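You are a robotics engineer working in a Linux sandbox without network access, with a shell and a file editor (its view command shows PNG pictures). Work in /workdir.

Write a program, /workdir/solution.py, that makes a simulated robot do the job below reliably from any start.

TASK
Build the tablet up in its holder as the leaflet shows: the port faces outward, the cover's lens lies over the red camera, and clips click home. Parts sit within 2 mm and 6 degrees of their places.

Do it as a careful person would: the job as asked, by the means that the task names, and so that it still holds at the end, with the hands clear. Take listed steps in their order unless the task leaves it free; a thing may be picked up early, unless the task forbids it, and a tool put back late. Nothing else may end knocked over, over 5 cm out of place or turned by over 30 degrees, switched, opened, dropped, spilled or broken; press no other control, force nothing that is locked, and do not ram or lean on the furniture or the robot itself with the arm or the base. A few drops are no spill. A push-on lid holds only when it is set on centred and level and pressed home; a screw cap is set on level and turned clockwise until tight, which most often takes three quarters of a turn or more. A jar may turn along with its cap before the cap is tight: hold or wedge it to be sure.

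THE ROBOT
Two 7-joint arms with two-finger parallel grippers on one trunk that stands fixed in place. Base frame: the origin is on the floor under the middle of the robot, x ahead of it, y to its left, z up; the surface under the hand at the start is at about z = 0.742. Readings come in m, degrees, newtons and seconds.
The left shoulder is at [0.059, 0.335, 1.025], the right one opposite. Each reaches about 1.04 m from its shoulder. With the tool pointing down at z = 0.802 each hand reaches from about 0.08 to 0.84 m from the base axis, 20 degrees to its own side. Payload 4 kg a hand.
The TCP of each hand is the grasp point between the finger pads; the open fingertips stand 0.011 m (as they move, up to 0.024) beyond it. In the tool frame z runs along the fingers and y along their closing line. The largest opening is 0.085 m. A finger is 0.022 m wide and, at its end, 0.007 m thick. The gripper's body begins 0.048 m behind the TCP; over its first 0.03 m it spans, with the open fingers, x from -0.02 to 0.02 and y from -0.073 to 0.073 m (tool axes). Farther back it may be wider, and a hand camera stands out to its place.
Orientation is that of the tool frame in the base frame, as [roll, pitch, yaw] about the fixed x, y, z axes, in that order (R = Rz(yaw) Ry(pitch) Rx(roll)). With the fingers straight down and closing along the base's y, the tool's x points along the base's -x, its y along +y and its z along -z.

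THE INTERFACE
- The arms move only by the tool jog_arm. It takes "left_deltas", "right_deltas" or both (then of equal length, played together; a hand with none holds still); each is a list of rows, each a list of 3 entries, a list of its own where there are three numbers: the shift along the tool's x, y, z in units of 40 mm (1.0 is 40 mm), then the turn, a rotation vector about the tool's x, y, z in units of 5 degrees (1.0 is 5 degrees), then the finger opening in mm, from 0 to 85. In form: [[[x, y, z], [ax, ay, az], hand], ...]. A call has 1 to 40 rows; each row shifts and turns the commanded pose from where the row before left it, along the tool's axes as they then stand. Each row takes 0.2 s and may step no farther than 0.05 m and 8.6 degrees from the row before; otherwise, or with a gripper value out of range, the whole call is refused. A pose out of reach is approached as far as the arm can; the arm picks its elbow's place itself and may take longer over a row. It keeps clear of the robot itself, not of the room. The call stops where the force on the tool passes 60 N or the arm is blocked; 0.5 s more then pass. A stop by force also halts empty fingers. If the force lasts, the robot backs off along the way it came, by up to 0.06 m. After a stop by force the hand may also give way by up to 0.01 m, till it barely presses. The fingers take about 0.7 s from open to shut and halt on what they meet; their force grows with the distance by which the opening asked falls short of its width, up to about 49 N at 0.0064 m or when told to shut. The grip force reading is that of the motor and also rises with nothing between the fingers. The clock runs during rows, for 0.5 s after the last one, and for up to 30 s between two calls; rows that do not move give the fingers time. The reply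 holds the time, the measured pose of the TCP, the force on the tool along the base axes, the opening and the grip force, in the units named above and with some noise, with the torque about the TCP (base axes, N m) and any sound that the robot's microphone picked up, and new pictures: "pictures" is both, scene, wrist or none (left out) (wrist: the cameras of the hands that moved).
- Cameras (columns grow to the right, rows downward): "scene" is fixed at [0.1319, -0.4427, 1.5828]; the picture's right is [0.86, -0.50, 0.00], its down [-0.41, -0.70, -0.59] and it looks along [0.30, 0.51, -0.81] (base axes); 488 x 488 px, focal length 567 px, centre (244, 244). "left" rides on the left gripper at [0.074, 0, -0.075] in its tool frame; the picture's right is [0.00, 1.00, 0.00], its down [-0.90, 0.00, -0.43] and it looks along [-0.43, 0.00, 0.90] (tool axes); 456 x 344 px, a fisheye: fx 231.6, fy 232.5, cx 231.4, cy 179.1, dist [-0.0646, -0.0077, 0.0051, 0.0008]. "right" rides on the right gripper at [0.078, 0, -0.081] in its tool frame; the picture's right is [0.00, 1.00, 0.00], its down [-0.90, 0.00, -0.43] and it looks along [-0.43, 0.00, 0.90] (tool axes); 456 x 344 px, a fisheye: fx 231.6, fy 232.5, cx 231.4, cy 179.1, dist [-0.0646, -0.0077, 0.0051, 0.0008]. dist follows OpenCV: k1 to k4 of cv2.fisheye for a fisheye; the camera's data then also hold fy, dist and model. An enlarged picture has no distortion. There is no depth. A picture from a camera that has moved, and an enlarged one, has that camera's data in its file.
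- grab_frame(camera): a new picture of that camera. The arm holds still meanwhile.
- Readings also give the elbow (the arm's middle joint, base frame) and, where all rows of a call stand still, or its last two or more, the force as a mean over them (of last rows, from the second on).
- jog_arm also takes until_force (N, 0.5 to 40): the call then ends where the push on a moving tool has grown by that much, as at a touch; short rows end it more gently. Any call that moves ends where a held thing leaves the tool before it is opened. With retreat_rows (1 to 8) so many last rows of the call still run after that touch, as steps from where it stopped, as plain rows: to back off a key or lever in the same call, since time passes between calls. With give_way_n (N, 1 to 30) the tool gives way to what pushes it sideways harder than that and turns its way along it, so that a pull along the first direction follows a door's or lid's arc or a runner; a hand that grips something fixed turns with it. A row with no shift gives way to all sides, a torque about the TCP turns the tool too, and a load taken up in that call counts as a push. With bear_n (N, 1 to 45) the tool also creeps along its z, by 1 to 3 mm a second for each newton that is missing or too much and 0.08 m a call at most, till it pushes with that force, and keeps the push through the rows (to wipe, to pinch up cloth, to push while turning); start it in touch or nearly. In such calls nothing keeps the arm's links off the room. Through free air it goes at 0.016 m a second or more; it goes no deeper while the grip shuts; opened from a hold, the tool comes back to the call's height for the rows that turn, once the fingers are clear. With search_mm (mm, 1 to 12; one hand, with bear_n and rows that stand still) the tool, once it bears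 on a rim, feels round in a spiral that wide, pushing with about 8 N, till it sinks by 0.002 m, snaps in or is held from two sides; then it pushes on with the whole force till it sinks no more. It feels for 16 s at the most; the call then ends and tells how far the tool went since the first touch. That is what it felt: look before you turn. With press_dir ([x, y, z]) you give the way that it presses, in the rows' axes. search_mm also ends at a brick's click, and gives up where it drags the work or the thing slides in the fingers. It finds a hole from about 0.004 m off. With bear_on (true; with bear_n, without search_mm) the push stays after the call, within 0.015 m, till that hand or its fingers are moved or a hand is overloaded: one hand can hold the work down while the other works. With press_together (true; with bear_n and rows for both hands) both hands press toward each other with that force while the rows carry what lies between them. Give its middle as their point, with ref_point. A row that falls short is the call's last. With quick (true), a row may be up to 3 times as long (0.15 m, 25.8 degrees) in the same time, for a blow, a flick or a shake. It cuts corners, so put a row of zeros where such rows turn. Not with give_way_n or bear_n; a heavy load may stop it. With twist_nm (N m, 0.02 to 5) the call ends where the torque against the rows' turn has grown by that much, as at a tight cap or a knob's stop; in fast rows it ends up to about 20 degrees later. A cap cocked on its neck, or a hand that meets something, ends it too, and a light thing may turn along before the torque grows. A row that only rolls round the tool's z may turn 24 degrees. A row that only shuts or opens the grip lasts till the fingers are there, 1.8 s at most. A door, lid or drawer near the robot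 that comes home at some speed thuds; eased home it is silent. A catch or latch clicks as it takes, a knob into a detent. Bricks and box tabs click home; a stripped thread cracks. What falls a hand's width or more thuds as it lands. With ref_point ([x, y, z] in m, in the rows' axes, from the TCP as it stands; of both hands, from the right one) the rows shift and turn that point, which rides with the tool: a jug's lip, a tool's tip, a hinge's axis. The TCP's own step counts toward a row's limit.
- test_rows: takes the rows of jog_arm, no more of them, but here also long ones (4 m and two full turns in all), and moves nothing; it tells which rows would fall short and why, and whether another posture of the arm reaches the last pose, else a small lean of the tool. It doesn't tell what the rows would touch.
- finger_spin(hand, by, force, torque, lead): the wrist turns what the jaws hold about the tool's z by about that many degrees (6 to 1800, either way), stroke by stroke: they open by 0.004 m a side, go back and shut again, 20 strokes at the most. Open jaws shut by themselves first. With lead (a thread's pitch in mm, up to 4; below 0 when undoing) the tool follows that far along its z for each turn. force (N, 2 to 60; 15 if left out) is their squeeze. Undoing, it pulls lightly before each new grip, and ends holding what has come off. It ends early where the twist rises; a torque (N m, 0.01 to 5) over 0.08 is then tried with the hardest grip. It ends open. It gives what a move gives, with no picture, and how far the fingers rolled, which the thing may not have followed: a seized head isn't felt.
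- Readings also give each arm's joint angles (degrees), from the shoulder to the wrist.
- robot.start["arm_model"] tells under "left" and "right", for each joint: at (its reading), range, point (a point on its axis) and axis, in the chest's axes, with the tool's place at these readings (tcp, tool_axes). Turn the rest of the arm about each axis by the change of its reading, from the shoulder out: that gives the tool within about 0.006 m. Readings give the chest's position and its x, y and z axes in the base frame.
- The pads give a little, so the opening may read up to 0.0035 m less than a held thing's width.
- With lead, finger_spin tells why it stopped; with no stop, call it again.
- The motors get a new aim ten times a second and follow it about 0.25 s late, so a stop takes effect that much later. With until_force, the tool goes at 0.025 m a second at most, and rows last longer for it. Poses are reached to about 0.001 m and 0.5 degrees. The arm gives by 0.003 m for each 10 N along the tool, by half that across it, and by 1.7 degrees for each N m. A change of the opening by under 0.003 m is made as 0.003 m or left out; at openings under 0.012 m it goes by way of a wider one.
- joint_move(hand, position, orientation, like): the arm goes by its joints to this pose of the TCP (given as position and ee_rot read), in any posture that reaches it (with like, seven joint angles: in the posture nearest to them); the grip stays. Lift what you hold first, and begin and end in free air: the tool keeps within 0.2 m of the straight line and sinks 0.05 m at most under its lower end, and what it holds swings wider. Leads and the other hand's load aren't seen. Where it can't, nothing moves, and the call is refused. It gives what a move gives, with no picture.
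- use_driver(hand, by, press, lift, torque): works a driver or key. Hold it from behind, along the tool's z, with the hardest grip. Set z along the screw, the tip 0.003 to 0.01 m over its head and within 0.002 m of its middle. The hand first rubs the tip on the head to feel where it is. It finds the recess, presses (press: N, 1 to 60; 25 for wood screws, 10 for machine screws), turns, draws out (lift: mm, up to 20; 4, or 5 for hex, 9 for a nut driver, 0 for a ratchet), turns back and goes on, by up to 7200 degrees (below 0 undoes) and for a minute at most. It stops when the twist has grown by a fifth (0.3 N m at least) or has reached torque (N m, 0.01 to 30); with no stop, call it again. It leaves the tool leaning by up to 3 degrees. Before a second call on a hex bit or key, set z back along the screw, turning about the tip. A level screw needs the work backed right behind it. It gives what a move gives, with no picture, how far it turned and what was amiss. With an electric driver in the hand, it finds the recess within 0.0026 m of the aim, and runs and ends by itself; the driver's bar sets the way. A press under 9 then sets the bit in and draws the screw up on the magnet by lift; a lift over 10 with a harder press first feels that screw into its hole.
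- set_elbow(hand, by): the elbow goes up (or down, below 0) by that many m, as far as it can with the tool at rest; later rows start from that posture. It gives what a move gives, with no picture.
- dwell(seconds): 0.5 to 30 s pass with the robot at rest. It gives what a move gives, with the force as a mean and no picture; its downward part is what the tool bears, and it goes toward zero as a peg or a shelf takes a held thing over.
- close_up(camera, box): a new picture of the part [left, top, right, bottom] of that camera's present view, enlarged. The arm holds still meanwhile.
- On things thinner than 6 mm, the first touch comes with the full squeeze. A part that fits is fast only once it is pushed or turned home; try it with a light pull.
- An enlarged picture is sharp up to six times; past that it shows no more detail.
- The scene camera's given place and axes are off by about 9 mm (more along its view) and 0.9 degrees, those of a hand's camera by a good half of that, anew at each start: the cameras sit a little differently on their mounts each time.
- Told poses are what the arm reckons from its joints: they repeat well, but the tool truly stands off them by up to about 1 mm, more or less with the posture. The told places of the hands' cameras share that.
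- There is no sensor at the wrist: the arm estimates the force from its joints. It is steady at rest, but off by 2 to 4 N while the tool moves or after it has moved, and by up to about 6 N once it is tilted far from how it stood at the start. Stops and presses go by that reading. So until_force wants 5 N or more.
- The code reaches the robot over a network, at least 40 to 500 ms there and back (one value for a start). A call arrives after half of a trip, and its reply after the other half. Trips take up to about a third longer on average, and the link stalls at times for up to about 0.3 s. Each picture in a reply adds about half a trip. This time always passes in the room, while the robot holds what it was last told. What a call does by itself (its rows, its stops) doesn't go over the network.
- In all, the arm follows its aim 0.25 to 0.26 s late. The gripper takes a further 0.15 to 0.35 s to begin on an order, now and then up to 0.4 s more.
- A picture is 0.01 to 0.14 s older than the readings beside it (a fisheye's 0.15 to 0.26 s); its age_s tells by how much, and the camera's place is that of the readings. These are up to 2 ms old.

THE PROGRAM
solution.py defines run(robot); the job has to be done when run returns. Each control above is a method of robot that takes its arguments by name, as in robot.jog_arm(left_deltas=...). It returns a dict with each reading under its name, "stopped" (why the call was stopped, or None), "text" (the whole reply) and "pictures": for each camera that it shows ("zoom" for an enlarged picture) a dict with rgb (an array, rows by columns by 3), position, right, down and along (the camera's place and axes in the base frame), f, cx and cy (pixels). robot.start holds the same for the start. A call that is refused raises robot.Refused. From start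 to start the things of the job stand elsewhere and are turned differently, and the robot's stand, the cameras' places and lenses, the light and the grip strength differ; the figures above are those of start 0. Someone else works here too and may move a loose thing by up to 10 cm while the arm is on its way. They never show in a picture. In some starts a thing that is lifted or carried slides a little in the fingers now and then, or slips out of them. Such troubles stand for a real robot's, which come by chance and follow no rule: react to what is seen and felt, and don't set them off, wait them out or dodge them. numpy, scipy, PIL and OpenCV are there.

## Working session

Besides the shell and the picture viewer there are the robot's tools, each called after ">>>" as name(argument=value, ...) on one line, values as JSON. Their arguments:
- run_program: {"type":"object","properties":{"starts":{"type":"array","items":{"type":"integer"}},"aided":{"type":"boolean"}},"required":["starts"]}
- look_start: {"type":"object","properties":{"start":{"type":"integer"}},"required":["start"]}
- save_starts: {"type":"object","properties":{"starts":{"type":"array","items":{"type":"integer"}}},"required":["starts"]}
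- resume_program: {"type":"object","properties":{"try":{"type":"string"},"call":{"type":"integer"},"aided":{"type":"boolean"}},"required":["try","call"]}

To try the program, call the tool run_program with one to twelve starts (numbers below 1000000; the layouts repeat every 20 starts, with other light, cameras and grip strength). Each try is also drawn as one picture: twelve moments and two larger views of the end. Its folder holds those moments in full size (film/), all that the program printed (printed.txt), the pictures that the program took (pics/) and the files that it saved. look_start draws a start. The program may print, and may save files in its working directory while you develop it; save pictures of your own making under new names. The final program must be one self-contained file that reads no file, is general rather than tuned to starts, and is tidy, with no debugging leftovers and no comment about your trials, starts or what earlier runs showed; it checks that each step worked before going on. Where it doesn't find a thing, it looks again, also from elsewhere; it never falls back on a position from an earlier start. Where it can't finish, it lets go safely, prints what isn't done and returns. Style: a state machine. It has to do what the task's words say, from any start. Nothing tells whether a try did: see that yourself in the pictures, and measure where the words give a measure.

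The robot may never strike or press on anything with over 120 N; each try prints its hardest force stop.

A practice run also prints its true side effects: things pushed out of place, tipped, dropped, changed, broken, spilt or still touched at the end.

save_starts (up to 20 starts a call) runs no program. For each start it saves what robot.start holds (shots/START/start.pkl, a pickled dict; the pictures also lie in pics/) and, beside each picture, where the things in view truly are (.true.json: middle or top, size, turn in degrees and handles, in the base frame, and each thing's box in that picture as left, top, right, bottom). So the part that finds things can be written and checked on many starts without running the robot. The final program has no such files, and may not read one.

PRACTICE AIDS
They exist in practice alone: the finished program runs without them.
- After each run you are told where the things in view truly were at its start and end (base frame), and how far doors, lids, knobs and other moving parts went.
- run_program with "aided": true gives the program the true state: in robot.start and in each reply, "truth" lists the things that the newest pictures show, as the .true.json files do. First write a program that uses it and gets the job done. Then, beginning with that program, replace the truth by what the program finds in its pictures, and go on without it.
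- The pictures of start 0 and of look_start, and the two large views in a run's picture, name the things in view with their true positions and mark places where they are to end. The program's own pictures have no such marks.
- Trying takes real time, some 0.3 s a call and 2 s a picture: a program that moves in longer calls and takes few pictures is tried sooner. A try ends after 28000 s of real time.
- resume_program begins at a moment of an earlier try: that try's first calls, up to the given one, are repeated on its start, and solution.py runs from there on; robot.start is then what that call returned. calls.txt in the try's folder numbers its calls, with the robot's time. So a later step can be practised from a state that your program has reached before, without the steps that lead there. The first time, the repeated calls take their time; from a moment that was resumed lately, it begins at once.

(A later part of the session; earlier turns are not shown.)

```bash
cd /workdir && cat src/d_arm.py src/e_setup.py
```

```text
# ---------------------------------------------------------------------- arms

TABLE_Z = 742.0
FLOOR_RISE = 11.8         # of the frame's floor over the mat
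CRUISE = 850.0
LEAFLET_GAP, LEAFLET_LEAN = 150.0, 0.3
FOLDED, STRETCHED = 262.0, 724.0      # the wrist's least and greatest distance from the shoulder
FINGER_HALF, FINGER_THICK = 11.0, 7.5
HOME_JOINTS = [-35, 5, 0, 101, 0, 74, 160]
FLIP = np.diag([-1.0, 1.0, -1.0, 1.0])
HULL = np.array([(x, side * y, z) for side in (-1, 1) for x, y, z in
                 ((12, 35, -22), (-12, 35, -22), (22, 62, 48), (-22, 62, 48), (-105, 22, 70), (50, 30, 130))])


class Setback(Exception):
    """A step did not go as planned."""


class Shortfall(Setback):
    """An arm did not get where it was sent."""


def tip_depth(opening):
    """How far the fingertips stand below the TCP at this opening."""
    return np.sqrt(57.5 ** 2 - (opening / 2 - 5.6) ** 2) - 33.35


def fingers(opening):
    """What the gripper hides from its camera."""
    low = -tip_depth(opening)
    links = [(23, 7.9, low), (23, 16, low + 16), (26, 26, low + 34), (30, 40, low + 50)]
    return Model([Solid('finger', 0, side * (opening + thick - 0.4) / 2, width, thick, bottom, 70, trust=0)
                  for side in (-1, 1) for width, thick, bottom in links]
                 + [Solid('finger', 0, 0, 42, 146, 54, 70, trust=0)])


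def pads(narrow, wide, margin=0.3):
    """Points of the hand's frame that the undersides of the fingers sweep between two openings."""
    outside = wide / 2 + FINGER_THICK + margin
    across = np.r_[np.linspace(narrow / 2 + 0.3, outside, 11), outside + 4, outside + 8]
    rise = np.r_[np.zeros(11), 8, 14] - tip_depth(narrow)
    return np.array([(x, side * y, z) for x in np.linspace(-1, 1, 23) * (FINGER_HALF + margin)
                     for side in (-1, 1) for y, z in zip(across, rise)])


def headroom(scene, at, points):
    """How far the scene rises above these points of a frame, at the most."""
    points = apply(at, points)
    return (highest(scene, points) - points[:, 2]).max()


class Arm:
    """One arm. Its hand frame lies in the TCP with z up the wrist and the camera on the -x side."""

    def __init__(self, robot, side):
        self.robot, self.side = robot, side
        self.sign = 1 if side == 'left' else -1
        self.shoulder = np.array([59.0, 335.0 * self.sign, 1025.0])
        self.opening, self.clicked, self.missed = 85.0, False, []
        self.read(robot.start)
        self.aim = self.at        # the commanded pose, which the rows step on from
        self.wide = Picture(robot.start['pictures'][side])
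        self.camera = inverse(self.at) @ self.wide.told
        self.mount, self.gain, self.tablet = np.eye(4), 1.0, None

    def read(self, reply):
        turn = Rotation.from_euler('xyz', reply[self.side + '_ee_rot'], degrees=True).as_matrix()
        self.at = frame(turn, 1000 * np.asarray(reply[self.side + '_position'])) @ FLIP
        self.width = 1000 * reply[self.side + '_gripper_width']
        self.squeeze = reply[self.side + '_gripper_force']
        self.clicked |= any(sound in str(reply.get('heard')) for sound in ('snap', 'click'))
        self.reply = reply

    def holds(self, width):
        return self.squeeze > 6 and -3.5 < self.width - width < 2

    def wrist(self, at):
        """Where the wrist is from the shoulder with the hand there."""
        return apply(at, (0, 0, 310)) - self.shoulder

    def bearing(self, at):
        x, y, _ = self.wrist(at)
        return np.degrees(np.arctan2(y, x))

    def wind(self, at):
        """How far the wrist is wound from its stop, in degrees."""
        return (self.sign * (yaw_of(at) - self.bearing(at)) + 25) % 360 - 25

    def reaches(self, at):
        across = self.sign * at[1, 3] + 0.9 * (at[0, 3] - 250) + 20
        return FOLDED < np.linalg.norm(self.wrist(at)) < STRETCHED and across > 0 and 3 < self.wind(at) < 325

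    def doubt(self, at):
        """How often the arm has fallen short of poses like that one."""
        return sum(apart(at, goal) < 50 and np.linalg.norm(untwist(inverse(goal) @ at)[3:]) < 20 for goal in self.missed)

    def exposure(self, at):
        """How far the hand there reaches into the room where the leaflets may stand."""
        if self.tablet is None:
            return 0.0
        x, _, z = apply(at, HULL).T
        return max(0.0, (x - LEAFLET_LEAN * (z - TABLE_Z)).max() - self.tablet[0, 3] - LEAFLET_GAP)

    def nearest(self, at):
        """That pose, drawn towards the middle of the arm's range till it is reached."""
        way = np.array([420.0, 250.0 * self.sign]) - at[:2, 3]
        tries = (pose(*(way * share)) @ at for share in np.linspace(0, 1, 41))
        return next((p for p in tries if self.reaches(p)), None)

    def route(self, start, goal, step):
        """Poses from one to the other, turning the way round that the wrist allows."""
        turn = self.sign * (self.wind(goal) - self.wind(start)) + wrap(self.bearing(goal) - self.bearing(start))
        leans = [untwist(inverse(levelled(p)) @ p) for p in (start, goal)]
        shift = goal[:3, 3] - start[:3, 3]
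        angle = np.hypot(turn, np.linalg.norm(leans[1] - leans[0]))
        count = int(max(np.linalg.norm(shift) / step, angle / 8)) + 1
        return [pose(*(start[:3, 3] + k * shift), yaw_of(start) + k * turn) @ twist(leans[0] + k * (leans[1] - leans[0]))
                for k in np.arange(1, count + 1) / count]

    def move(self, *goals, opening=None, step=40.0, rest=0, **options):
        """Goes through the goals and rests for so many rows; gives the reason of a stop, or None."""
        self.opening = self.opening if opening is None else float(np.clip(opening, 0, 85))
        poses = [self.aim]
        for goal in goals:
            poses += self.route(poses[-1], goal, step)
        poses += poses[-1:] * rest
        steps = [untwist(FLIP @ inverse(a) @ b @ FLIP) for a, b in zip(poses, poses[1:])]
        rows = [[(s[:3] / 40).tolist(), (s[3:] / 5).tolist(), self.opening] for s in steps]
        for first in range(0, len(rows), 40):
            self.read(self.robot.jog_arm(**{self.side + '_deltas': rows[first:first + 40]}, **options))
            if self.reply['stopped']:
                break
        stopped, self.aim = self.reply['stopped'], poses[-1]
        if stopped or 'bear_n' in options:
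            self.aim = lifted(self.aim, self.at[2, 3] - self.aim[2, 3])
        if self.miss(self.aim) > (1.5 if stopped else 20):
            self.aim = self.at
        return stopped

    def rise(self, height, step=20.0):
        """Goes straight up till the TCP is at least that high."""
        for _ in range(2):
            if self.at[2, 3] < height - 2:
                self.move(lifted(self.aim, height - self.aim[2, 3]), step=step)

    def detour(self, start, goal):
        """Poses between two that keep the hand clear of the leaflets and the wrist clear of the shoulder."""
        route = self.route(start, goal, 40)
        if max(map(self.exposure, route)) > max(self.exposure(start), self.exposure(goal)) + 1:
            return [pose(min(0.0, self.tablet[0, 3] + 50 - at[0, 3])) @ at for at in (start, goal)]
        closest = min(route, key=lambda at: np.linalg.norm(self.wrist(at)))
        wrist = self.wrist(closest)
        lack = FOLDED - np.linalg.norm(wrist)
        return [pose(*(wrist[:2] * (1.3 * lack + 20) / np.linalg.norm(wrist[:2]))) @ closest] if lack > 0 else []

    def travel(self, goal, height, opening=None):
        """Rises to that height, goes over the goal and down to it."""
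        if goal is None:
            raise Setback(f'the {self.side} arm does not reach that far')
        legs = []
        if apart(self.aim, goal) > 25 or abs(self.wind(goal) - self.wind(self.aim)) > 20:
            legs = [lifted(at, max(0.0, height - at[2, 3])) for at in (self.aim, goal)]
            legs[1:1] = self.detour(*legs)
        stopped = self.move(*legs, goal, opening=opening, rest=3)
        if not stopped and self.miss(goal) > 2:
            self.aim = self.at
            stopped = self.move(*legs[-1:] * (apart(self.at, goal) > 25), goal, rest=3)
        if stopped and 'left the tool' in stopped:
            raise Setback('it slipped out of the fingers')
        if stopped or self.miss(goal) > 4:
            self.aim = self.at
            self.missed.append(goal)
            raise Shortfall(f'the {self.side} arm did not get there ({stopped or "out of reach"})')
        self.aim = goal @ twist(0.3 * untwist(inverse(goal) @ self.at))

    def miss(self, goal):
        error = untwist(inverse(goal) @ self.at)
        return np.linalg.norm(error * (1, 1, 1, 0.5, 0.5, 0.5))

    def look(self, point, half):
        """An enlarged picture that shows `half` mm to each side of the point."""
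        camera = self.at @ self.camera @ self.mount
        rows, columns = self.wide.image.shape[:2]
        reach = int(np.clip(half * self.wide.data['f'] / np.linalg.norm(point - camera[:3, 3]), 36, rows / 2))
        u, v = np.clip(self.wide.project(point, camera), reach, (columns - reach, rows - reach)).astype(int).tolist()
        reply = self.robot.close_up(camera=self.side, box=[u - reach, v - reach, u + reach, v + reach])
        picture = Picture(reply['pictures']['zoom'], self.mount, self.gain)
        picture.hand = picture.told @ inverse(self.camera)
        picture.blockers = [(fingers(self.width), picture.hand)]
        return picture

    def viewpoint(self, point, distance, yaw, slant=0.0, lean=0.0, aside=0.0):
        """The hand's pose from which its camera sees the point at a slant from the vertical."""
        hand = pose(yaw=yaw) @ twist((0, 0, 0, 0, lean, 0))
        eye = point + apply(pose(yaw=yaw), (-distance * np.sin(np.radians(slant)), aside,
                                            distance * np.cos(np.radians(slant))))
        return pose(*(eye - apply(hand, (self.camera @ self.mount)[:3, 3]))) @ hand

    def overlook(self, point, distance, yaw):
        """A pose in reach for looking down on the point, turned near to yaw and clear of the leaflets."""
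        views = [(0.004 * abs(turn) + 0.03 * slant, self.viewpoint(point, distance, yaw + turn, slant))
                 for turn in range(-180, 180, 15) for slant in (4, 15, 27, 38)]
        views = [(cost + 0.1 * self.exposure(at) + self.doubt(at), at) for cost, at in views if self.reaches(at)]
        return min(views, key=lambda view: view[0])[1] if views else None

    def feel(self, goal):
        """Creeps down towards the goal; gives the height of the TCP where it rests on something, or None."""
        if not self.move(goal, step=1.0, until_force=6):
            return None
        self.move(lifted(self.aim, -1.5))
        return self.at[2, 3]

    def sink(self, goal):
        """Goes to a goal nearby, and sees to it that the hand does not end above it."""
        self.move(goal)
        for _ in range(2):
            if self.at[2, 3] > goal[2, 3] + 0.3:
                self.move(lifted(self.aim, goal[2, 3] - self.at[2, 3]))

    def park(self, unwind=False):
        """Goes up and to its own side, into the posture from which the whole table is reached."""
        home = pose(350, 500 * self.sign, 1050, 50 * self.sign)
        if self.miss(home) > 10:
            self.rise(900, 40)
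            self.move(home)
        if unwind or self.miss(home) > 10 or abs(self.reply[self.side + '_joint angles'][-1] - HOME_JOINTS[-1]) > 60:
            angles = Rotation.from_matrix((home @ FLIP)[:3, :3]).as_euler('xyz', degrees=True)
            self.read(self.robot.joint_move(hand=self.side, position=(home[:3, 3] / 1000).tolist(),
                                            orientation=angles.tolist(), like=HOME_JOINTS))
            self.aim = self.at


# --------------------------------------------------------------- calibration

CALIBRATION_VIEWS = [(240, 0, 12, 0, 0), (200, 0, 10, 0, 60), (200, 0, 10, 0, -60), (240, 0, 32, -20, 0),
                     (210, 90, 8, 0, 0), (170, 180, 10, 0, 0), (300, 180, 8, 0, 0)]


def spot_tablet(arm):
    """The tablet's rough frame, from high views."""
    for x, y in ((540, 0), (540, 150), (540, -150), (380, 0)):
        middle = pose(x, y, TABLE_Z + FLOOR_RISE)
        arm.travel(arm.nearest(arm.viewpoint(middle[:3, 3], 380, 0, 12)), CRUISE, opening=85)
        picture = arm.look(middle[:3, 3], 230)
        _, rough = Plan(picture, middle, 250, 0.35).search(TABLET, range(0, 360, 4))[0]
        at, support = settle_on_tablet(picture, rough, range(-30, 31, 6), (-3, -1.5, 0, 1.5, 3))
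        if support > 0.45:
            return pose(*at[:2, 3], middle[2, 3], yaw_of(at))
    raise Setback('the tablet was not found')


def settle_on_tablet(picture, guess, depths, yaws):
    """Where the tablet seems to be in a picture whose camera is only roughly known."""
    found = [Plan(picture, along_ray(picture, guess, depth), (135, 95), 0.6).search(TABLET, yaws)[0]
             for depth in depths]
    return fit([picture], TABLET, max(found, key=lambda f: f[0])[1], (5, 5, 5, 1, 1, 2), reaches=WIDE)


def calibrate(arm, guess):
    """Finds how the camera sits on the hand, and where this arm reckons the tablet to be."""
    views, unknowns, arm.tablet = [], np.zeros(10), guess

    def solve(height, doubt):
        def residuals(x):
            tablet = guess @ pose(*x[6:])
            seen = [v.residuals(tablet, reach, v.picture.told @ twist(x[:6])) for v in views]
            return np.concatenate([*seen, x[:6] / (8, 8, 15, 1, 1, 1), [(tablet[2, 3] - height) / doubt]])

        for reach in (30, 3, 0.6):
            unknowns[:] = least_squares(residuals, unknowns).x
        arm.mount, arm.tablet = twist(unknowns[:6]), guess @ pose(*unknowns[6:])

    for distance, yaw, slant, lean, aside in CALIBRATION_VIEWS:
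        middle = arm.tablet[:3, 3]
        arm.travel(arm.nearest(arm.viewpoint(middle, distance, yaw * arm.sign, slant, lean, aside)), CRUISE, opening=85)
        picture = arm.look(middle, 120)
        depths = (-5, 0, 5) if views else range(-30, 31, 6)
        at, support = settle_on_tablet(picture, arm.tablet, depths, (-1.5, 0, 1.5))
        if support > 0.5:
            views.append(Edges(picture, TABLET, at))
            views[-1].find(at, 0.6)
            solve(guess[2, 3], 3)
            floor = picture.sample(picture.project(apply(at, lattice(np.arange(-50, 51, 5), np.arange(-45, 15, 5)))))
            arm.gain = arm.gain * (np.array(COLOURS['floor']) / np.median(floor, (0, 1))) ** (1 / len(views))
    if len(views) < 4:
        raise Setback(f'the {arm.side} camera could not be calibrated')
    bay = min((arm.tablet @ pose(x, -25) for x in (-33, 33)), key=lambda p: -arm.sign * p[1, 3])
    above = pose(*bay[:2, 3], bay[2, 3] + tip_depth(0) + 10)
    arm.travel(above, CRUISE, opening=0)
    height = arm.feel(lifted(above, -25))
    arm.rise(CRUISE)
    if height is None:
        raise Setback('the floor of the frame was not felt')
    solve(height - tip_depth(0), 0.05)
```

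```bash
cd /workdir && cat src/f_grips.py
```

```text
# --------------------------------------------------------------------- grips

SPREAD = 5.5              # the fingers come down this much wider than the part
CHAMFER = 1.5             # of the fingertips
PITCH = 25.0              # a hand that leans so far takes a thin plate with the corners of its fingertips


def release(width):
    """The opening that lets go of a part."""
    return max(width + 3.5, 13.0)


class Bench:
    """A map of the table with a cell for each millimetre: 0 is bare mat, 1 is taken or unseen."""

    def __init__(self):
        self.busy = np.ones((1600, 1100), np.float32)
        self.mat = None

    def cells(self, points):
        x, y = np.clip(np.round(points[..., :2]) + (0, 800), 0, (1099, 1599)).astype(int).reshape(-1, 2).T
        return y, x

    def note(self, picture, middle, half):
        plan = Plan(picture, pose(*np.round(middle[:2]), TABLE_Z + 3), half, 1.0)
        if self.mat is None:
            self.mat = np.median(plan.image[plan.seen], 0)
        busy = (np.linalg.norm(plan.edges, axis=2) ** 2 + 1 - likeness(plan.image, self.mat)) / 2
        grid = apply(plan.base, lattice(*(np.arange(-n, n + 1) for n in plan.counts)))
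        self.busy[self.cells(grid[plan.seen])] = busy[plan.seen]

    def clear(self, model, at):
        self.busy[self.cells(apply(at, model.footprint(4, 0.6)))] = 0

    def clutter(self, points):
        return float(self.busy[self.cells(points)].mean())


@dataclass
class Grip:
    """A way of taking a part from where it lies."""

    arm: Arm
    source: np.ndarray        # the part's frame, of those that its symmetry allows
    hand: np.ndarray          # where the hand closes
    width: float
    room: float               # between the fingertips and the ground
    bite: float               # how far the flats of the pads overlap the part
    direct: bool              # whether the part can go into its place as held
    cost: float = 0.0

    def covers(self, points):
        """The share of the points that lie under the open fingertips."""
        x, y, _ = abs(apply(inverse(self.hand), points)).T
        return np.mean((x < FINGER_HALF + 2) & (y < self.width / 2 + 12) & (y > self.width / 2))


def clearance_needed(part, built, held, width, margin=0.3):
    """How high over its place the part still is when the fingers that hold it meet something."""
    return headroom([(built, np.eye(4))], part.slot @ inverse(held), pads(width, release(width), margin))


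def hand_poses(part, at, pitch):
    """Ways of setting the fingertips beside the part, level with its underside."""
    model = part.model
    for axis, flip, step, turn in itertools.product([k for k in (0, 1) if part.widths[k]], (0, 180), range(-3, 4),
                                                    range(0, 360, max(45, model.period))):
        source = at @ pose(yaw=turn)
        spot = source @ pose(yaw=90 - 90 * axis + flip) @ pose(step * np.clip(model.size[1 - axis] / 12, 2.5, 9))
        rims = apply(spot, [(0, side * part.widths[axis] / 2, part.rim) for side in (-1, 1)])
        width, base = np.linalg.norm(rims[0, :2] - rims[1, :2]), rims[:, 2].min() - part.rim
        hand = (pose(*rims[:, :2].mean(0), base, yaw_of(spot)) @ twist((0, 0, 0, 0, pitch, 0))
                @ pose(-FINGER_HALF if pitch else 0, 0, tip_depth(width)))
        yield source, hand, width, base, abs(step)


def grips_at_pitch(part, at, arms, built, pitch):
    tablet = arms[0].tablet
    mat = tablet[2, 3] - FLOOR_RISE
    lowest = apply(at, part.model.corners)[:, 2].min()
    surface = lowest if lowest < mat + 2.2 else mat
    chamfer = CHAMFER * (np.cos(np.radians(pitch)) - np.sin(np.radians(pitch)))

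    def in_reach(arm, hand):
        return arm.reaches(hand) and arm.reaches(lifted(hand, 50))

    for source, hand, width, base, offset in hand_poses(part, at, pitch):
        able = [arm for arm in arms if in_reach(arm, hand)]
        if not able:
            continue
        ground = max(surface - base, headroom([(built, tablet)], hand, pads(width, width + SPREAD, 0.8)))
        deepest = max(part.lowest, ground + (0 if part.thin and pitch else 0.4))
        options = [(False, deepest, 3.0)]
        for margin, penalty in ((2.2, 0.0), (1.0, 1.0)):
            needed = clearance_needed(part, built, inverse(hand) @ source, width, margin)
            options.append((True, max(deepest, needed - max(part.drop, part.clip) + 0.5), penalty))
        for arm, (direct, rise, penalty) in itertools.product(able, options):
            closing, bite = lifted(hand, rise), part.rim - rise - chamfer
            stops = [closing] + [arm.tablet @ part.slot @ inverse(source) @ closing] * direct
            if bite > 0 and in_reach(arm, stops[-1]):
                shallow = 8 * (1.2 - bite) if part.thin else 4 * (0.9 - bite)
                cost = (penalty + max(0.0, shallow) - min(bite, 2.5) + 0.15 * offset + 0.02 * width
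                        + 0.02 * pitch + 0.05 * sum(map(arm.exposure, stops)) + 2 * sum(map(arm.doubt, stops))
                        + np.mean([arm.wind(stop) + apart(stop, pose(*arm.shoulder)) for stop in stops]) / 500)
                yield Grip(arm, source, closing, width, rise - ground, bite, direct, cost)


def possible_grips(part, at, arms, built):
    """The grips that the known surroundings and the arms' reach allow; the hand leans only where it has to."""
    for pitches in ((0, PITCH),) if part.thin else ((0,), (PITCH / 2, PITCH)):
        grips = [grip for pitch in pitches for grip in grips_at_pitch(part, at, arms, built, pitch)]
        if grips:
            break
    return grips
```

```bash
cd /workdir && sed -n 1,260p src/g_job.py
```

```text
# ------------------------------------------------------------------- the job

SURVEY_TILES = [[(365, 100), (615, 100), (615, 300), (365, 300)],
                [(340, 30), (590, 70), (640, 230), (590, 400), (340, 400), (340, 220)]]
HOVER = 26.0              # over a grip, for the last look
HARDEST_PUSH = 51.0       # N
GIVE = 0.3                # of the arm, mm for each N
MAX_SETBACKS = 12         # for each part
MAX_SURVEYS = 3           # for each part


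class State(Enum):
    SET_UP = auto()
    CHOOSE = auto()
    SURVEY = auto()
    FIND = auto()
    APPROACH = auto()
    PICK = auto()
    CARRY = auto()
    SEAT = auto()
    SET_ASIDE = auto()
    CHECK = auto()
    PRESS = auto()
    INSPECT = auto()
    RECOVER = auto()
    RELOCATE = auto()
    FINISH = auto()
    DONE = auto()


class Job:
    """The state machine: each state is the method of that name, which returns the next state."""

    def __init__(self, robot):
        self.arms = [Arm(robot, 'left'), Arm(robot, 'right')]
        self.bench, self.views, self.known_leads = Bench(), [], {}
        self.done, self.built, self.inspections = [], assembly([]), 0
        self.begin(PARTS[0])

    def begin(self, part):
        self.part = part
        self.at, self.picture = None, None      # where the part was last seen, and in what
        self.grip, self.held = None, None       # `held` is the part's frame in the hand's
        self.leads, self.failed_grips = [], []
        self.setbacks, self.surveys, self.detours = 0, 0, 0
        self.pressed, self.cramped, self.tablet_lost = False, False, False
        self.listen()

    def step(self, state):
        return getattr(self, state.name.lower())()

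    def after_setback(self, state, reason):
        print(f'{self.part.name}, {state.name.lower()}: {reason}')
        self.setbacks += 1
        self.cramped = isinstance(reason, Shortfall)
        if state is State.FINISH:
            return State.DONE
        if self.setbacks > MAX_SETBACKS + 2:
            return State.FINISH
        return State.RECOVER if self.views else State.SET_UP

    # What the states share.

    @property
    def mat_level(self):
        return self.arm.tablet[2, 3] - FLOOR_RISE

    @property
    def scene(self):
        return [(self.built, self.arm.tablet)]

    @property
    def clicked(self):
        return any(arm.clicked for arm in self.arms)

    def listen(self):
        """Forgets the clicks that were heard so far."""
        for arm in self.arms:
            arm.clicked = False

    def use(self, arm):
        """Gets the other arm out of the way."""
        for other in self.arms:
            if other is not arm:
                other.park()
        self.arm = arm
        return arm

    def middle(self, at):
        return apply(at, (0, 0, self.part.model.face / 2))

    def resting(self, at):
        """That frame, level and let down on to the mat or the tablet."""
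        under = highest(self.scene, apply(at, self.part.model.footprint(0, 4)))
        return pose(*at[:2, 3], np.median(np.maximum(under, self.mat_level)), yaw_of(at))

    def best_grip(self, at, arms):
        def cost(grip):
            points = apply(grip.hand, pads(grip.width + 5, grip.width + 3))
            clutter = self.bench.clutter(points) if self.part.lowest < 0 else 0
            return (grip.cost + 6 * clutter + 0.2 * (grip.arm is not self.arm) + 3 * self.detours * (not grip.direct)
                    + sum(5 * failed.covers(points) - min(grip.bite, 3) for failed in self.failed_grips))

        return min(possible_grips(self.part, at, arms, self.built), key=cost, default=None)

    def gather_leads(self, views):
        """Places in these pictures that look like the part, the likeliest first."""
        model, found, leads = self.part.model, [], []
        for picture, middle, half in views:
            found += scan(picture, model, middle, half, count=3)
        taken = [self.arm.tablet @ part.slot for part in self.done if part.model is model]
        anywhere = self.at is not None or self.surveys > 0
        for score, at in sorted(found, key=lambda f: -f[0]):
            off_tablet = highest(self.scene, at[None, :3, 3])[0] < self.mat_level
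            if score > 0.07 and (anywhere or off_tablet) and all(apart(at, other) > 8 for other in leads + taken):
                leads.append(at)
        return [self.resting(at) for at in leads]

    def examine(self, lead, yaw, leniency=0.0):
        """Looks down on a place; tells whether the part is there, and notes just where."""
        model, arm = self.part.model, self.arm
        half, middle = model.radius + 16, self.middle(lead)
        arm.travel(arm.overlook(middle, max(165, 2.1 * half), yaw), CRUISE, opening=85)
        self.picture = picture = arm.look(middle, half)
        self.bench.note(picture, middle, half)
        rises = (0, 6) if model.radius > 30 else (0,)
        found = [scan(picture, model, along_ray(picture, lead, rise)[:3, 3], half, finer=1.5)[0] for rise in rises]
        score, at = pinpoint(picture, model, max(found, key=lambda f: f[0])[1], (-3, 0, 3) if rises[1:] else rises)
        at, support = fit_freely([picture], model, at, self.scene)
        taken = any(apart(at, arm.tablet @ part.slot) < 4 for part in self.done if part.model is model)
        if score < 0.25 or support < self.part.proof - leniency or taken:
            return False
        self.at = at
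        return True

    def tablet_in(self, picture, others):
        """The tablet's frame as that picture has it, so that the camera's errors cancel."""
        at, support = fit([picture], self.built, self.arm.tablet, (1, 1, 0.1, 0.05, 0.05, 0.2), others)
        self.tablet_lost = support < 0.3
        return self.arm.tablet if self.tablet_lost else at

    def socket_in(self, picture, tablet, others):
        """The part's place in that picture; one on a loose host goes by the host."""
        host = next((part for part in self.done if part.model is self.part.host), None)
        if host is not None:
            rest = assembly([part for part in self.done if part is not host])
            at, support = fit([picture], host.model, tablet @ host.slot, (0.8, 0.8, 0.1, 0.05, 0.05, 0.4),
                              [(rest, tablet), *others])
            if support > 0.5:
                tablet = at @ inverse(host.slot)
        return tablet @ self.part.slot

    def follow_tablet(self, seen, share):
        """Moves both arms' notion of the tablet by that share towards where it was seen."""
        shift = inverse(self.arm.tablet) @ seen
        for arm in self.arms:
            arm.tablet = arm.tablet @ pose(*(share * shift[:2, 3]), 0, share * yaw_of(shift))

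    def in_place(self, part, at, tablet):
        error = inverse(tablet @ part.slot) @ at
        return apart(error, pose()) < 1.6 and (part.model is MOTOR or abs(wrap(yaw_of(error), part.model.period)) < 4.5)

    def seated(self):
        """Whether the last look from above showed the part in its place."""
        if apart(self.at, self.arm.tablet @ self.part.slot) > 5:
            return False
        tablet = self.tablet_in(self.picture, [(self.part.model, self.at)])
        self.follow_tablet(tablet, 0.4)
        return self.in_place(self.part, self.at, tablet)

    def carry_height(self):
        """The height of the TCP that takes the held part just over everything, and higher off the mat."""
        tablet = self.arm.tablet
        clear = max(self.mat_level + COVER.height + 8, tablet[2, 3] + self.built.height + 8)
        if abs(self.arm.at[1, 3] - tablet[1, 3]) > 330:
            clear += 25
        lowest = apply(self.arm.at @ self.held, self.part.model.corners)[:, 2].min()
        return self.arm.at[2, 3] + clear - lowest

    def still_held(self):
        if not self.arm.holds(self.grip.width):
            raise Setback('it slipped out of the fingers')

    def let_go(self, height=0.0):
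        """Opens the fingers, with the TCP at least that high, and lifts them off."""
        arm = self.arm
        if arm.at[2, 3] < height - 0.3:
            arm.move(lifted(arm.aim, height - arm.aim[2, 3]))
        self.at, self.held = arm.at @ self.held, None
        arm.move(lifted(arm.aim, arm.at[2, 3] - arm.aim[2, 3]), opening=release(self.grip.width), rest=4)
        arm.rise(arm.at[2, 3] + 30, 10)

    # The states.

    def set_up(self):
        guess = None
        self.arm.park()
        for arm in self.arms:
            self.use(arm)
            calibrate(arm, spot_tablet(arm) if guess is None else guess)
            guess = arm.tablet
        self.take_views(SURVEY_TILES[0], 8)
        return State.CHOOSE

    def take_views(self, tiles, yaw):
        views = []
        for arm in sorted(self.arms, key=lambda a: a is not self.arm):
            self.use(arm)
            for x, y in tiles:
                middle = np.array([x, y * arm.sign, self.mat_level])
                arm.travel(arm.nearest(arm.viewpoint(middle, 310, yaw * arm.sign, 8)), CRUISE, opening=85)
                views.append((arm.look(middle, 140), middle, 150))
                self.bench.note(*views[-1])
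        self.views, self.known_leads = views, {}

    def choose(self):
        todo = [part for part in PARTS if part not in self.done]
        if not todo:
            return State.FINISH
        if todo[0].model is COVER and self.part is not todo[0] and self.inspections < 3:
            return State.INSPECT
        self.begin(todo[0])
        if self.part.model not in self.known_leads:
            self.known_leads[self.part.model] = self.gather_leads(self.views)[:3]
        self.leads = self.known_leads[self.part.model]
        return State.FIND

    def survey(self):
        """Looks over the whole table again, each time from other places."""
        self.surveys += 1
        if self.surveys > MAX_SURVEYS:
            print(f'{self.part.name}: not found')
            return State.FINISH
        self.take_views(SURVEY_TILES[self.surveys % 2], 8 + 25 * self.surveys)
        self.leads = self.known_leads[self.part.model] = self.gather_leads(self.views)[:5]
        return State.FIND

    def find(self):
        """Follows the leads; where the first one fails, it looks round it before going on."""
        looked_round = False
        while self.leads:
            lead = self.leads.pop(0)
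            grip = self.best_grip(lead, self.arms)
            arm = self.use(grip.arm if grip else min(self.arms, key=lambda a: apart(lead, pose(*a.shoulder))))
            yaw = yaw_of(grip.hand) if grip else 45 * arm.sign
            if arm.overlook(self.middle(lead), 300, yaw) is None:
                continue
            if self.examine(lead, yaw):
                return State.PRESS if not self.pressed and self.seated() else State.APPROACH
            if not looked_round:
                looked_round, half = True, 110 + self.part.model.radius
                arm.travel(arm.overlook(lead[:3, 3], 300, yaw), CRUISE)
                view = arm.look(lead[:3, 3], half), lead[:3, 3], half
                self.leads[:0] = self.gather_leads([view])[:2]
        return State.SURVEY

    def approach(self):
```

```bash
cd /workdir && sed -n 260,501p src/g_job.py; cat w/devtools.py; cat w/s.sh w/p.sh
```

```text
    def approach(self):
        """Hovers over the grip; the view from there, with the one from above, gives height and tilt."""
        model, pictures = self.part.model, [self.picture]
        for _ in range(3):
            grip = self.best_grip(self.at, self.arms)
            if grip is None:
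                raise Setback('there is no room for the fingers')
            if self.grip and len(pictures) > 1 and grip.arm is self.arm and self.arm.miss(lifted(grip.hand, HOVER)) < 12:
                break
            self.grip, arm = grip, self.use(grip.arm)
            arm.travel(lifted(grip.hand, HOVER), CRUISE - 30, opening=grip.width + SPREAD)
            pictures[1:] = [arm.look(self.middle(self.at), model.radius + 8)]
            at, support = fit_freely(pictures, model, self.at, self.scene)
            if support < self.part.proof - 0.2:
                raise Setback('it is no longer where it was seen')
            corners = apply(at, model.corners)[:, 2]
            if corners.min() < self.mat_level - 4.5:
                raise Setback('the two views of it disagree')
            self.at = at if np.ptp(corners) > 2.2 + model.radius / 40 else levelled(at)
        self.grip = grip
        return State.PICK

    def pick(self):
        """Feels for the ground beside the part, closes at the planned height and lifts."""
        grip, arm = self.grip, self.use(self.grip.arm)
        self.failed_grips.append(grip)
        hand, source = grip.hand, grip.source
        if arm.miss(lifted(hand, HOVER)) > 1.5:
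            arm.travel(lifted(hand, HOVER), CRUISE - 30, opening=grip.width + SPREAD)
        if arm.move(lifted(hand, HOVER - 2), lifted(hand, grip.bite + 4), step=5, until_force=8):
            raise Setback('a finger met something on the way down')
        shorter = tip_depth(grip.width) - tip_depth(grip.width + SPREAD)
        felt = arm.feel(lifted(hand, -(grip.room + shorter + 6 if grip.room < 3 else 0)))
        if felt is not None:
            error = felt + shorter + grip.room - hand[2, 3]
            on_ground = apply(arm.at, pads(arm.width, arm.width))[:, 2].min() < self.mat_level + 0.8
            if error < (1.8 if on_ground else 1.2):
                hand, source = lifted(hand, error), lifted(source, error)
            elif error - grip.room < grip.bite - 0.5:
                hand = lifted(hand, max(0.0, error - grip.room + 0.3))
            else:
                raise Setback('a finger met something beside it')
        if self.part.thin and grip.room < 0.5:
            arm.move(lifted(hand, -1.5))
        else:
            arm.sink(hand)
        arm.move(opening=grip.width - (2 if self.part.thin else 5), rest=5)
        self.held = inverse(arm.at) @ source
        if not arm.holds(grip.width):
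            self.let_go()
            raise Setback('the fingers did not close on it')
        arm.rise(self.carry_height(), 8)
        self.still_held()
        self.failed_grips.pop()
        self.pressed = False
        self.listen()
        self.bench.clear(self.part.model, source)
        return State.CARRY if grip.direct else State.SET_ASIDE

    def carry(self):
        arm = self.arm
        hover = arm.tablet @ lifted(self.part.slot, 12) @ inverse(self.held)
        arm.travel(hover, self.carry_height())
        self.still_held()
        return State.SEAT

    def sight_held(self):
        """Measures how the part lies in the fingers, and gives its place from the same picture."""
        arm, model = self.arm, self.part.model
        picture = arm.look(self.middle(arm.at @ self.held), model.radius + 22)
        expected = picture.hand @ self.held
        at, support = fit([picture], model, expected, (1.5, 1.5, model.radius / 60, 0.7, 0.7, 2), self.scene)
        if support < 0.65:
            shift = pinpoint(picture, model, levelled(expected))[1] @ inverse(levelled(expected))
            slid, better = fit_freely([picture], model, shift @ expected, self.scene)
            if better > support + 0.15:
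                at, support = slid, better
        if support < self.part.proof - 0.2:
            raise Setback('it does not lie right in the fingers')
        self.held = inverse(picture.hand) @ at
        return self.socket_in(picture, self.tablet_in(picture, [(model, at)]), [(model, at)])

    def seat(self):
        """Lines the part up with its place and lowers it till it rests, or till the fingers do."""
        arm, part = self.arm, self.part
        for attempt in range(3):
            goal = self.sight_held() @ inverse(self.held)
            clear, near = (clearance_needed(part, self.built, self.held, self.grip.width, margin) + 0.5
                           for margin in (0.3, 2.0))
            rests = max(clear, part.clip)
            if rests > max(part.drop, part.clip) + 2.5 or not arm.reaches(goal):
                raise Setback('it cannot be set in as it is held')
            arm.move(lifted(goal, 9), lifted(goal, max(rests + 3, 7.5 * (part.model is BOARD))), step=3, rest=1)
            lowest = lifted(goal, clear if clear > part.clip + 1.5 else -6)
            if arm.feel(lowest) is None and arm.holds(self.grip.width):
                arm.sink(lifted(lowest, 0.3))
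            self.still_held()
            gap = arm.at[2, 3] - goal[2, 3]
            on_fingers = abs(gap - near) < 1 and near < part.clip + 2.8 and part.clip
            if self.clicked or on_fingers or gap < rests + (0.9 if attempt < 2 else 4):
                self.let_go(0.0 if self.clicked else goal[2, 3] + (near if on_fingers else clear))
                return State.CHECK
            arm.move(lifted(goal, max(9, gap + 4)), rest=3)
        raise Setback('it did not come to rest in its place')

    def set_aside(self):
        """Puts the part down on bare mat in reach of both arms, to take it anew."""
        arm, tablet = self.arm, self.arm.tablet
        part_at, area = arm.at @ self.held, self.part.model.footprint(14, 4)
        lowest = apply(part_at, self.part.model.corners)[:, 2].min()
        moves = [pose(x, y, self.mat_level, turn) @ pose(*-part_at[:2, 3], -lowest)
                 for x in np.arange(310, tablet[0, 3] + 1, 15) for y in range(-240, 241, 15)
                 for turn in range(0, 360, 45)]

        def cost(move):
            return (self.bench.clutter(apply(move @ part_at, area)) + abs(wrap(yaw_of(move))) / 30000
                    + apart(move @ part_at, pose(tablet[0, 3] - 140, tablet[1, 3] / 2)) / 4000)

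        moves = [move for move in sorted(moves, key=cost) if arm.reaches(move @ arm.at)]
        handy = (move for move in moves[:24] if any(
            grip.direct for grip in possible_grips(self.part, self.resting(move @ part_at), self.arms, self.built)))
        goal = next(handy, moves[0]) @ arm.at
        arm.travel(lifted(goal, 8), self.carry_height())
        self.still_held()
        arm.feel(lifted(goal, -8))
        self.let_go()
        self.leads.insert(0, self.resting(self.at))
        self.detours += 1
        return State.FIND if self.setbacks + self.detours <= MAX_SETBACKS else State.FINISH

    def check(self):
        """Looks from above whether the part lies in its place; if not, it is taken again."""
        if not self.examine(self.arm.tablet @ self.part.slot, yaw_of(self.arm.at), leniency=0.15):
            raise Setback('it is not seen in its place')
        if not self.seated():
            raise Setback('it lies off its place')
        return State.PRESS

    def press(self):
        """Feels with shut fingers that the part lies flat; a clip is pushed till it clicks."""
        part, arm = self.part, self.arm
        middle = apply(arm.tablet @ part.slot, (0, 0, part.top + tip_depth(0)))
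        turns = sorted(range(-180, 180, 90), key=lambda turn: abs(wrap(yaw_of(arm.tablet) + turn - yaw_of(arm.at))))
        top = next((at for at in (pose(*middle, yaw_of(arm.tablet) + turn) for turn in turns) if arm.reaches(at)), None)
        if top is None:
            self.use(self.arms[arm is self.arms[0]])
            return State.PRESS
        arm.travel(lifted(top, 6), top[2, 3] + 25, opening=0)
        self.pressed = True
        felt = arm.feel(lifted(top, -6))
        home = top[2, 3] + (part.clip / 2 if part.clip else 0.8)
        if felt is not None and (part.clip or felt > home):
            for force in (15, 30, 45) if part.clip else (10,):
                if not self.clicked:
                    arm.move(rest=6, bear_n=force)
            if part.clip and not self.clicked:
                arm.move(lifted(arm.aim, -HARDEST_PUSH * GIVE), step=0.6, rest=3)
            if not self.clicked:
                arm.move(lifted(top, 4), step=5)
                felt = arm.feel(lifted(top, -6))
        arm.rise(top[2, 3] + 35)
        if felt is None or felt < top[2, 3] - 1.5:
            raise Setback('it is not felt in its place')
        if felt > home and not self.clicked:
            raise Setback('it did not go home')
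        self.done.append(part)
        self.built = assembly(self.done)
        return State.CHOOSE

    def inspect(self):
        """Before the cover hides them, sees that all parts are still in their places."""
        self.inspections += 1
        arm = self.use(min(self.arms, key=lambda a: apart(a.tablet, pose(*a.shoulder))))
        pictures = {}
        for x in (-70, 0, 70):
            middle = apply(arm.tablet, (x, 0, 0))
            arm.travel(arm.overlook(middle, 190, 45 * arm.sign), CRUISE, opening=85)
            picture = arm.look(middle, 85)
            pictures[x] = picture, self.tablet_in(picture, [])
        for part in self.done:
            picture, tablet = pictures[min(pictures, key=lambda x: abs(x - part.place[0]))]
            rest = [other for other in self.done if other is not part]
            at, support = fit([picture], part.model, tablet @ part.slot, (1.5, 1.5, 0.1, 1, 1, 3),
                              [(assembly(rest), tablet)])
            if support < 0.4 or not self.in_place(part, at, tablet):
                print(f'{part.name}: no longer seen in its place')
                self.done, self.built = rest, assembly(rest)
                self.begin(part)
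                self.at = tablet @ part.slot
                return State.CHECK
        self.begin(next(part for part in PARTS if part not in self.done))
        return State.CHOOSE

    def recover(self):
        """Gets the hand free and empty, and takes up the trail of the part again."""
        arm = self.arm
        if self.held is not None and not arm.holds(self.grip.width):
            self.at, self.held = arm.at @ self.held, None
        arm.rise(CRUISE - 30 if self.held is None else self.carry_height(), 8)
        if self.cramped:
            arm.park(unwind=True)
        if self.held is not None:
            return State.SET_ASIDE
        if self.at is not None:
            self.leads.insert(0, self.resting(self.at))
        if self.setbacks > MAX_SETBACKS:
            return State.FINISH
        return State.RELOCATE if self.tablet_lost or self.setbacks % 3 == 0 else State.FIND

    def relocate(self):
        """Sees whether the tablet itself has moved."""
        self.tablet_lost = False
        arm = self.use(min(self.arms, key=lambda a: apart(a.tablet, pose(*a.shoulder))))
        middle = arm.tablet[:3, 3]
        arm.travel(arm.overlook(middle, 330, 45 * arm.sign), CRUISE, opening=85)
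        picture = arm.look(middle, 220)
        _, rough = Plan(picture, arm.tablet, 220, 0.5).search(self.built, range(-30, 31, 2))[0]
        at, support = fit([picture], self.built, rough, (3, 3, 0.1, 0.05, 0.05, 2), reaches=WIDE)
        if support > 0.45 and (apart(at, arm.tablet) > 1.5 or abs(yaw_of(inverse(arm.tablet) @ at)) > 1):
            self.follow_tablet(at, 1.0)
        return State.FIND

    def finish(self):
        """Lets down whatever is still held and takes the hands away."""
        arm = self.arm
        if self.held is not None:
            arm.feel(lifted(arm.aim, self.mat_level - 8 - (arm.at @ self.held)[2, 3]))
            self.let_go()
        for arm in self.arms:
            arm.park()
        return State.DONE


def run(robot):
    job, state = Job(robot), State.SET_UP
    while state is not State.DONE:
        try:
            state = job.step(state)
        except (Setback, robot.Refused) as reason:
            state = job.after_setback(state, reason)
    missing = [part.name for part in PARTS if part not in job.done]
    print('Not done: ' + ', '.join(missing) if missing else 'The tablet is built.')


import pickle, time
np.set_printoptions(suppress=True,precision=2,linewidth=170)
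import builtins,re
DEVLOG=open('dev.txt','w')
def print(*a):
    builtins.print(*a,file=DEVLOG,flush=True)
    if re.match(r'Not done|The tablet',str(a[0])): builtins.print(*a)
class Rec:
    def __init__(s,robot):
        s.r=robot; s.start=robot.start; s.Refused=robot.Refused; s.n=0; s.t=0
    def __getattr__(s,name):
        f=getattr(s.r,name)
        def g(**kw):
            r=f(**kw); s.n+=1; s.t=r.get('time',s.t)
            for l in r['text'].split('\n'):
                if 'out of reach' in l: print('   [%d] %s'%(s.n,l[:250]))
                if l.startswith('heard'): print('   [%d] %s'%(s.n,l[:200]), r.get('heard'))
            if r.get('stopped') and 'as much as was asked' not in r['stopped']: print('   [%d] STOP %s'%(s.n,r['stopped'][:200]))
            return r
        return g
SHOTS=[]; PICS={}; JOB=[]; DEPTH=[0]; WINDS=[]
def NAME(m):
    n=next((k for k,v in globals().items() if v is m),None)
    return n or [PARTS.index(p) for p in getattr(m,'parts',[])]
_assembly=assembly
def assembly(parts):
    m=_assembly(parts); m.parts=list(parts); return m
def pic_id(pic):
    if not hasattr(pic,'id'):
        pic.id=len(PICS)
        PICS[pic.id]=dict(data={k:v for k,v in pic.data.items() if k!='rgb'},png=cv2.imencode('.png',pic.data['rgb'][...,::-1])[1],camera=pic.camera,gain=pic.gain,hand=getattr(pic,'hand',None),width=getattr(pic,'width',None))
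    return pic.id
def shot(tag,pics,model,at,others=(),start=None):
    SHOTS.append(dict(tag=tag,pics=[pic_id(p) for p in pics],at=at,start=start,model=NAME(model),others=[(NAME(m),a) for m,a in others]))
    return len(SHOTS)-1
_look=Arm.look
def look(self,point,half):
    p=_look(self,point,half); p.width=self.width; pic_id(p); return p
Arm.look=look
_read=Arm.read
def read(self,reply):
    _read(self,reply)
    if hasattr(self,'shoulder'): WINDS.append((self.sign,self.wind(self.at),tilt_of(self.at),*self.at[:3,3],*reply[self.side+'_joint angles']))
Arm.read=read
_feel=Arm.feel
def feel(self,goal):
    r=_feel(self,goal); print('     feel',r and round(r,1),'tips %.1f'%(self.at[2,3]-tip_depth(self.width)),'rel',(inverse(pose(*goal[:3,3]))@self.at)[:3,3],self.reply[self.side+'_wrist_force']); return r
Arm.feel=feel
_move=Arm.move
def move(self,*g,**k):
    r=_move(self,*g,**k)
    if 'bear_n' in k: print('     bear',k['bear_n'],'z %.1f'%self.at[2,3],self.reply[self.side+'_wrist_force'])
    elif 'opening' in k and k.get('rest',0)>3: print('     fingers %.1f -> %.1f, %.0f N'%(k['opening'],self.width,self.squeeze),self.reply[self.side+'_wrist_force'])
    return r
Arm.move=move
def logged(name):
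    f=globals()[name]
    def g(pictures,model,start,*a,**k):
        DEPTH[0]+=1
        try: at,q=f(pictures,model,start,*a,**k)
        finally: DEPTH[0]-=1
        if not DEPTH[0]:
            others=k.get('others',(a[1] if len(a)>1 else ()) if name=='fit' else a[0])
            i=shot(JOB[0].state_name+' '+JOB[0].part.name,pictures,model,at,others,start); n=NAME(model)
            print('     #%d %s %s q=%.2f'%(i,name,n if isinstance(n,str) else 'built',q),at[:3,3],'yaw %.1f tilt %.1f'%(yaw_of(at),tilt_of(at)),'d',untwist(inverse(start)@at))
        return at,q
    globals()[name]=g
logged('fit'); logged('fit_freely')
_pinpoint=pinpoint
def pinpoint(*a):
    r=_pinpoint(*a); print('     pinpoint %.2f'%r[0]); return r
_inplace=Job.in_place
def in_place(self,part,at,tablet):
    print('     offset',part.name,untwist(inverse(tablet@part.slot)@at)); return _inplace(self,part,at,tablet)
Job.in_place=in_place
_gather=Job.gather_leads
def gather(self,views):
    r=_gather(self,views); print('     leads',[(*a[:3,3].round().tolist(),round(yaw_of(a))) for a in r[:5]]); return r
Job.gather_leads=gather
_step=Job.step
def step(self,state):
    JOB[:]=[self]; self.state_name=state.name; R=self.arms[0].robot
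    print('%s %s [call %d, %.0f s, cpu %.0f]'%(state.name,self.part.name,R.n,R.t,time.process_time()))
    if state is State.PICK:
        g=self.grip; print('     grip',g.arm.side,'hand',g.hand[:3,3],'yaw %.0f'%yaw_of(g.hand),'rel',untwist(inverse(g.source)@g.hand),'w %.1f room %.1f bite %.1f'%(g.width,g.room,g.bite),g.direct,'cost %.2f'%g.cost,'expo %.0f'%g.arm.exposure(g.hand))
    r=_step(self,state)
    if state is State.SET_UP:
        for a in self.arms: print(a.side,a.tablet[:3,3],yaw_of(a.tablet),untwist(a.mount),a.gain)
    return r
Job.step=step
_run=run
def run(robot):
    try: _run(Rec(robot))
    finally:
        j=JOB[0]
        pickle.dump(dict(shots=SHOTS,pics=PICS,winds=WINDS,busy=np.uint8(j.bench.busy*255),views=[(p.id,m,h) for p,m,h in j.views],cal={a.side:dict(mount=a.mount,gain=a.gain,tablet=a.tablet,camera=a.camera) for a in j.arms}),open('log.pkl','wb'))
#!/bin/bash
# s.sh RUN: setbacks, stops, snaps
for d in /workdir/runs/$1*/; do echo "== $d"; grep -E "^[a-z].*(, [a-z_]+: |: no|: not)|STOP|out of reach|^Not done|^The tablet|SET_ASIDE|SURVEY|Traceback|Error|thud" $d/dev.txt | cut -c1-${2:-150} | uniq -c | head -${3:-40}; echo "snaps: $(grep -c 'heard: snap' $d/dev.txt)"; done
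#!/bin/bash
# p.sh RUN [from-pattern] [lines] [before]: compact log
d=$(ls -d /workdir/runs/$1*/ | head -1); f=$d/dev.txt; [ -f $f ] || f=$d/printed.txt
if [ -n "$2" ]; then grep -B${4:-0} -A${3:-40} -m1 "$2" $f | grep -v "^     pinpoint 0.[4-9]" | sed -E 's/, cpu [0-9]+//; s/ +/ /g; s/\[ /[/g' | cut -c1-165; else cut -c1-175 $f; fi
```

```bash
cd /workdir && ls runs runs/022_start1 && w/s.sh 022 && grep -n "^[A-Z_]* " runs/022_start1/dev.txt | sed -n 40,80p
```

```text
runs:
002_start0
003_start0
004_start18
005_start18
006_start0
007_start3
008_start3
009_start3
010_start3
011_start4
012_start4
013_start4
014_start3
015_start3
015_start4
016_start4
017_start3
017_start4
018_start3
019_start3
020_start3
020_start4
021_start0
021_start4
022_start1
022_start2
022_start5
022_start6

runs/022_start1:
calls.txt
dev.txt
film
film.png
log.pkl
pics
printed.txt
solution.py
== /workdir/runs/022_start1/
      1 large camera, approach: it is no longer where it was seen
      1    [269] STOP stopped in row 10 (right hand): the held thing left the tool; the commanded pose is now the measured one
      1 main board, carry: it slipped out of the fingers
     12 main board, approach: there is no room for the fingers
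      1 Not done: main board, modem, card reader, shield can, left battery, right battery, left bridge, right bridge, cover, pen
snaps: 0
== /workdir/runs/022_start2/
      1 SET_ASIDE left speaker [call 71, 188 s, cpu 54]
      1 shield can, approach: the two views of it disagree
      1 The tablet is built.
snaps: 7
== /workdir/runs/022_start5/
      1 pen, check: it lies off its place
      1 The tablet is built.
snaps: 7
== /workdir/runs/022_start6/
      1    [180] STOP stopped in row 1 (right hand): the force on the tool passed its limit at 60 N (the readings are from after the stop); the commanded pose
      1 modem, approach: it is no longer where it was seen
      1 right battery, pick: it slipped out of the fingers
      1    [388] STOP stopped in row 1 (right hand): the held thing left the tool; the commanded pose is now the measured one
      1 right speaker: no longer seen in its place
      1 right speaker, check: it lies off its place
      1 The tablet is built.
snaps: 7
42:     offset left speaker [   0.12    0.37    0.05   -0.      0.   -179.94]
43:PRESS left speaker [call 80, 222 s, cpu 57]
44:     feel 784.4 tips 760.5 rel [ 0.6  -0.36  5.99] [0.7, 0.9, 3.0]
45:CHOOSE left speaker [call 84, 233 s, cpu 57]
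46:FIND right speaker [call 84, 233 s, cpu 57]
47:     pinpoint 0.82
48:     #21 fit_freely SPEAKER q=0.88 [ 356.82 -138.24  741.76] yaw 84.3 tilt 0.1 d [ 0.09  0.11  0.03  0.08 -0.07  0.17]
49:APPROACH right speaker [call 88, 243 s, cpu 59]
50:     #22 fit_freely SPEAKER q=0.89 [ 356.79 -138.25  742.06] yaw 84.4 tilt 0.2 d [-0.01  0.03  0.3   0.04 -0.11  0.04]
51:PICK right speaker [call 90, 249 s, cpu 61]
52:     grip right hand [ 356.79 -138.25  768.66] yaw -6 rel [ 0.   0.  26.6  0.   0.  90. ] w 22.0 room 2.7 bite 2.8 True cost -1.17 expo 0
53:     feel 765.6 tips 742.1 rel [-0.89 -0.25  5.97] [0.5, -0.4, 4.1]
54:     fingers 17.0 -> 21.8, 19 N [1.2, 1.0, 0.2]
55:CARRY right speaker [call 96, 262 s, cpu 61]
56:SEAT right speaker [call 97, 265 s, cpu 61]
57:     #23 fit SPEAKER q=0.99 [ 488.72 -141.15  765.97] yaw -89.9 tilt 0.4 d [ 0.53 -0.19  0.12  0.26 -0.   -0.01]
58:     #24 fit built q=0.71 [520.27 -60.08 753.78] yaw -90.1 tilt 0.0 d [ 0.07  0.3   0.04  0.02 -0.01 -0.  ]
59:     feel 780.7 tips 756.8 rel [-0.69 -0.2   6.36] [0.4, -0.1, 3.8]
60:     fingers 25.5 -> 25.2, 0 N [0.9, 0.1, 1.6]
61:CHECK right speaker [call 104, 276 s, cpu 61]
62:     pinpoint 0.88
63:     #25 fit_freely SPEAKER q=0.98 [ 489.63 -141.31  753.77] yaw 90.1 tilt 0.0 d [ 0.13 -0.01  0.03 -0.04 -0.01 -0.86]
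64:     #26 fit built q=0.76 [519.9  -60.16 753.71] yaw -90.1 tilt 0.0 d [ 0.15 -0.07 -0.03  0.    0.01 -0.01]
65:     offset right speaker [   0.2    -0.16    0.07   -0.01    0.05 -179.83]
66:PRESS right speaker [call 106, 278 s, cpu 63]
67:     feel 784.7 tips 760.8 rel [-0.53  0.02  6.08] [0.5, 0.2, 3.3]
68:CHOOSE right speaker [call 110, 288 s, cpu 63]
69:     leads [(284.0, -169.0, 742.0, 30), (716.0, -152.0, 742.0, 75), (729.0, -40.0, 742.0, 75), (737.0, 161.0, 742.0, 75), (692.0, -184.0, 742.0, 30)]
70:FIND large camera [call 110, 288 s, cpu 65]
71:     pinpoint 0.60
72:     #27 fit_freely LARGE_CAMERA q=0.94 [ 283.51 -168.91  741.96] yaw 24.3 tilt 0.0 d [-0.07  0.02  0.02 -0.03 -0.01 -0.06]
73:APPROACH large camera [call 112, 295 s, cpu 67]
74:     #28 fit_freely LARGE_CAMERA q=0.07 [ 283.51 -168.92  741.98] yaw 24.3 tilt 0.1 d [-0.   -0.01  0.02 -0.07 -0.04  0.03]
76:RECOVER large camera [call 114, 300 s, cpu 69]
77:FIND large camera [call 115, 303 s, cpu 69]
78:     pinpoint 0.01
79:     #29 fit_freely LARGE_CAMERA q=0.12 [ 283.58 -177.23  741.94] yaw -0.5 tilt 0.1 d [ 0.46  0.04 -0.    0.08 -0.    2.04]
80:     leads [(320.0, -207.0, 742.0, 30)]
81:     pinpoint 0.76
82:     #30 fit_freely LARGE_CAMERA q=0.86 [ 319.9  -206.67  741.97] yaw 29.1 tilt 0.0 d [ 0.01  0.11  0.03 -0.04  0.01 -1.18]
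83:APPROACH large camera [call 121, 316 s, cpu 73]
```

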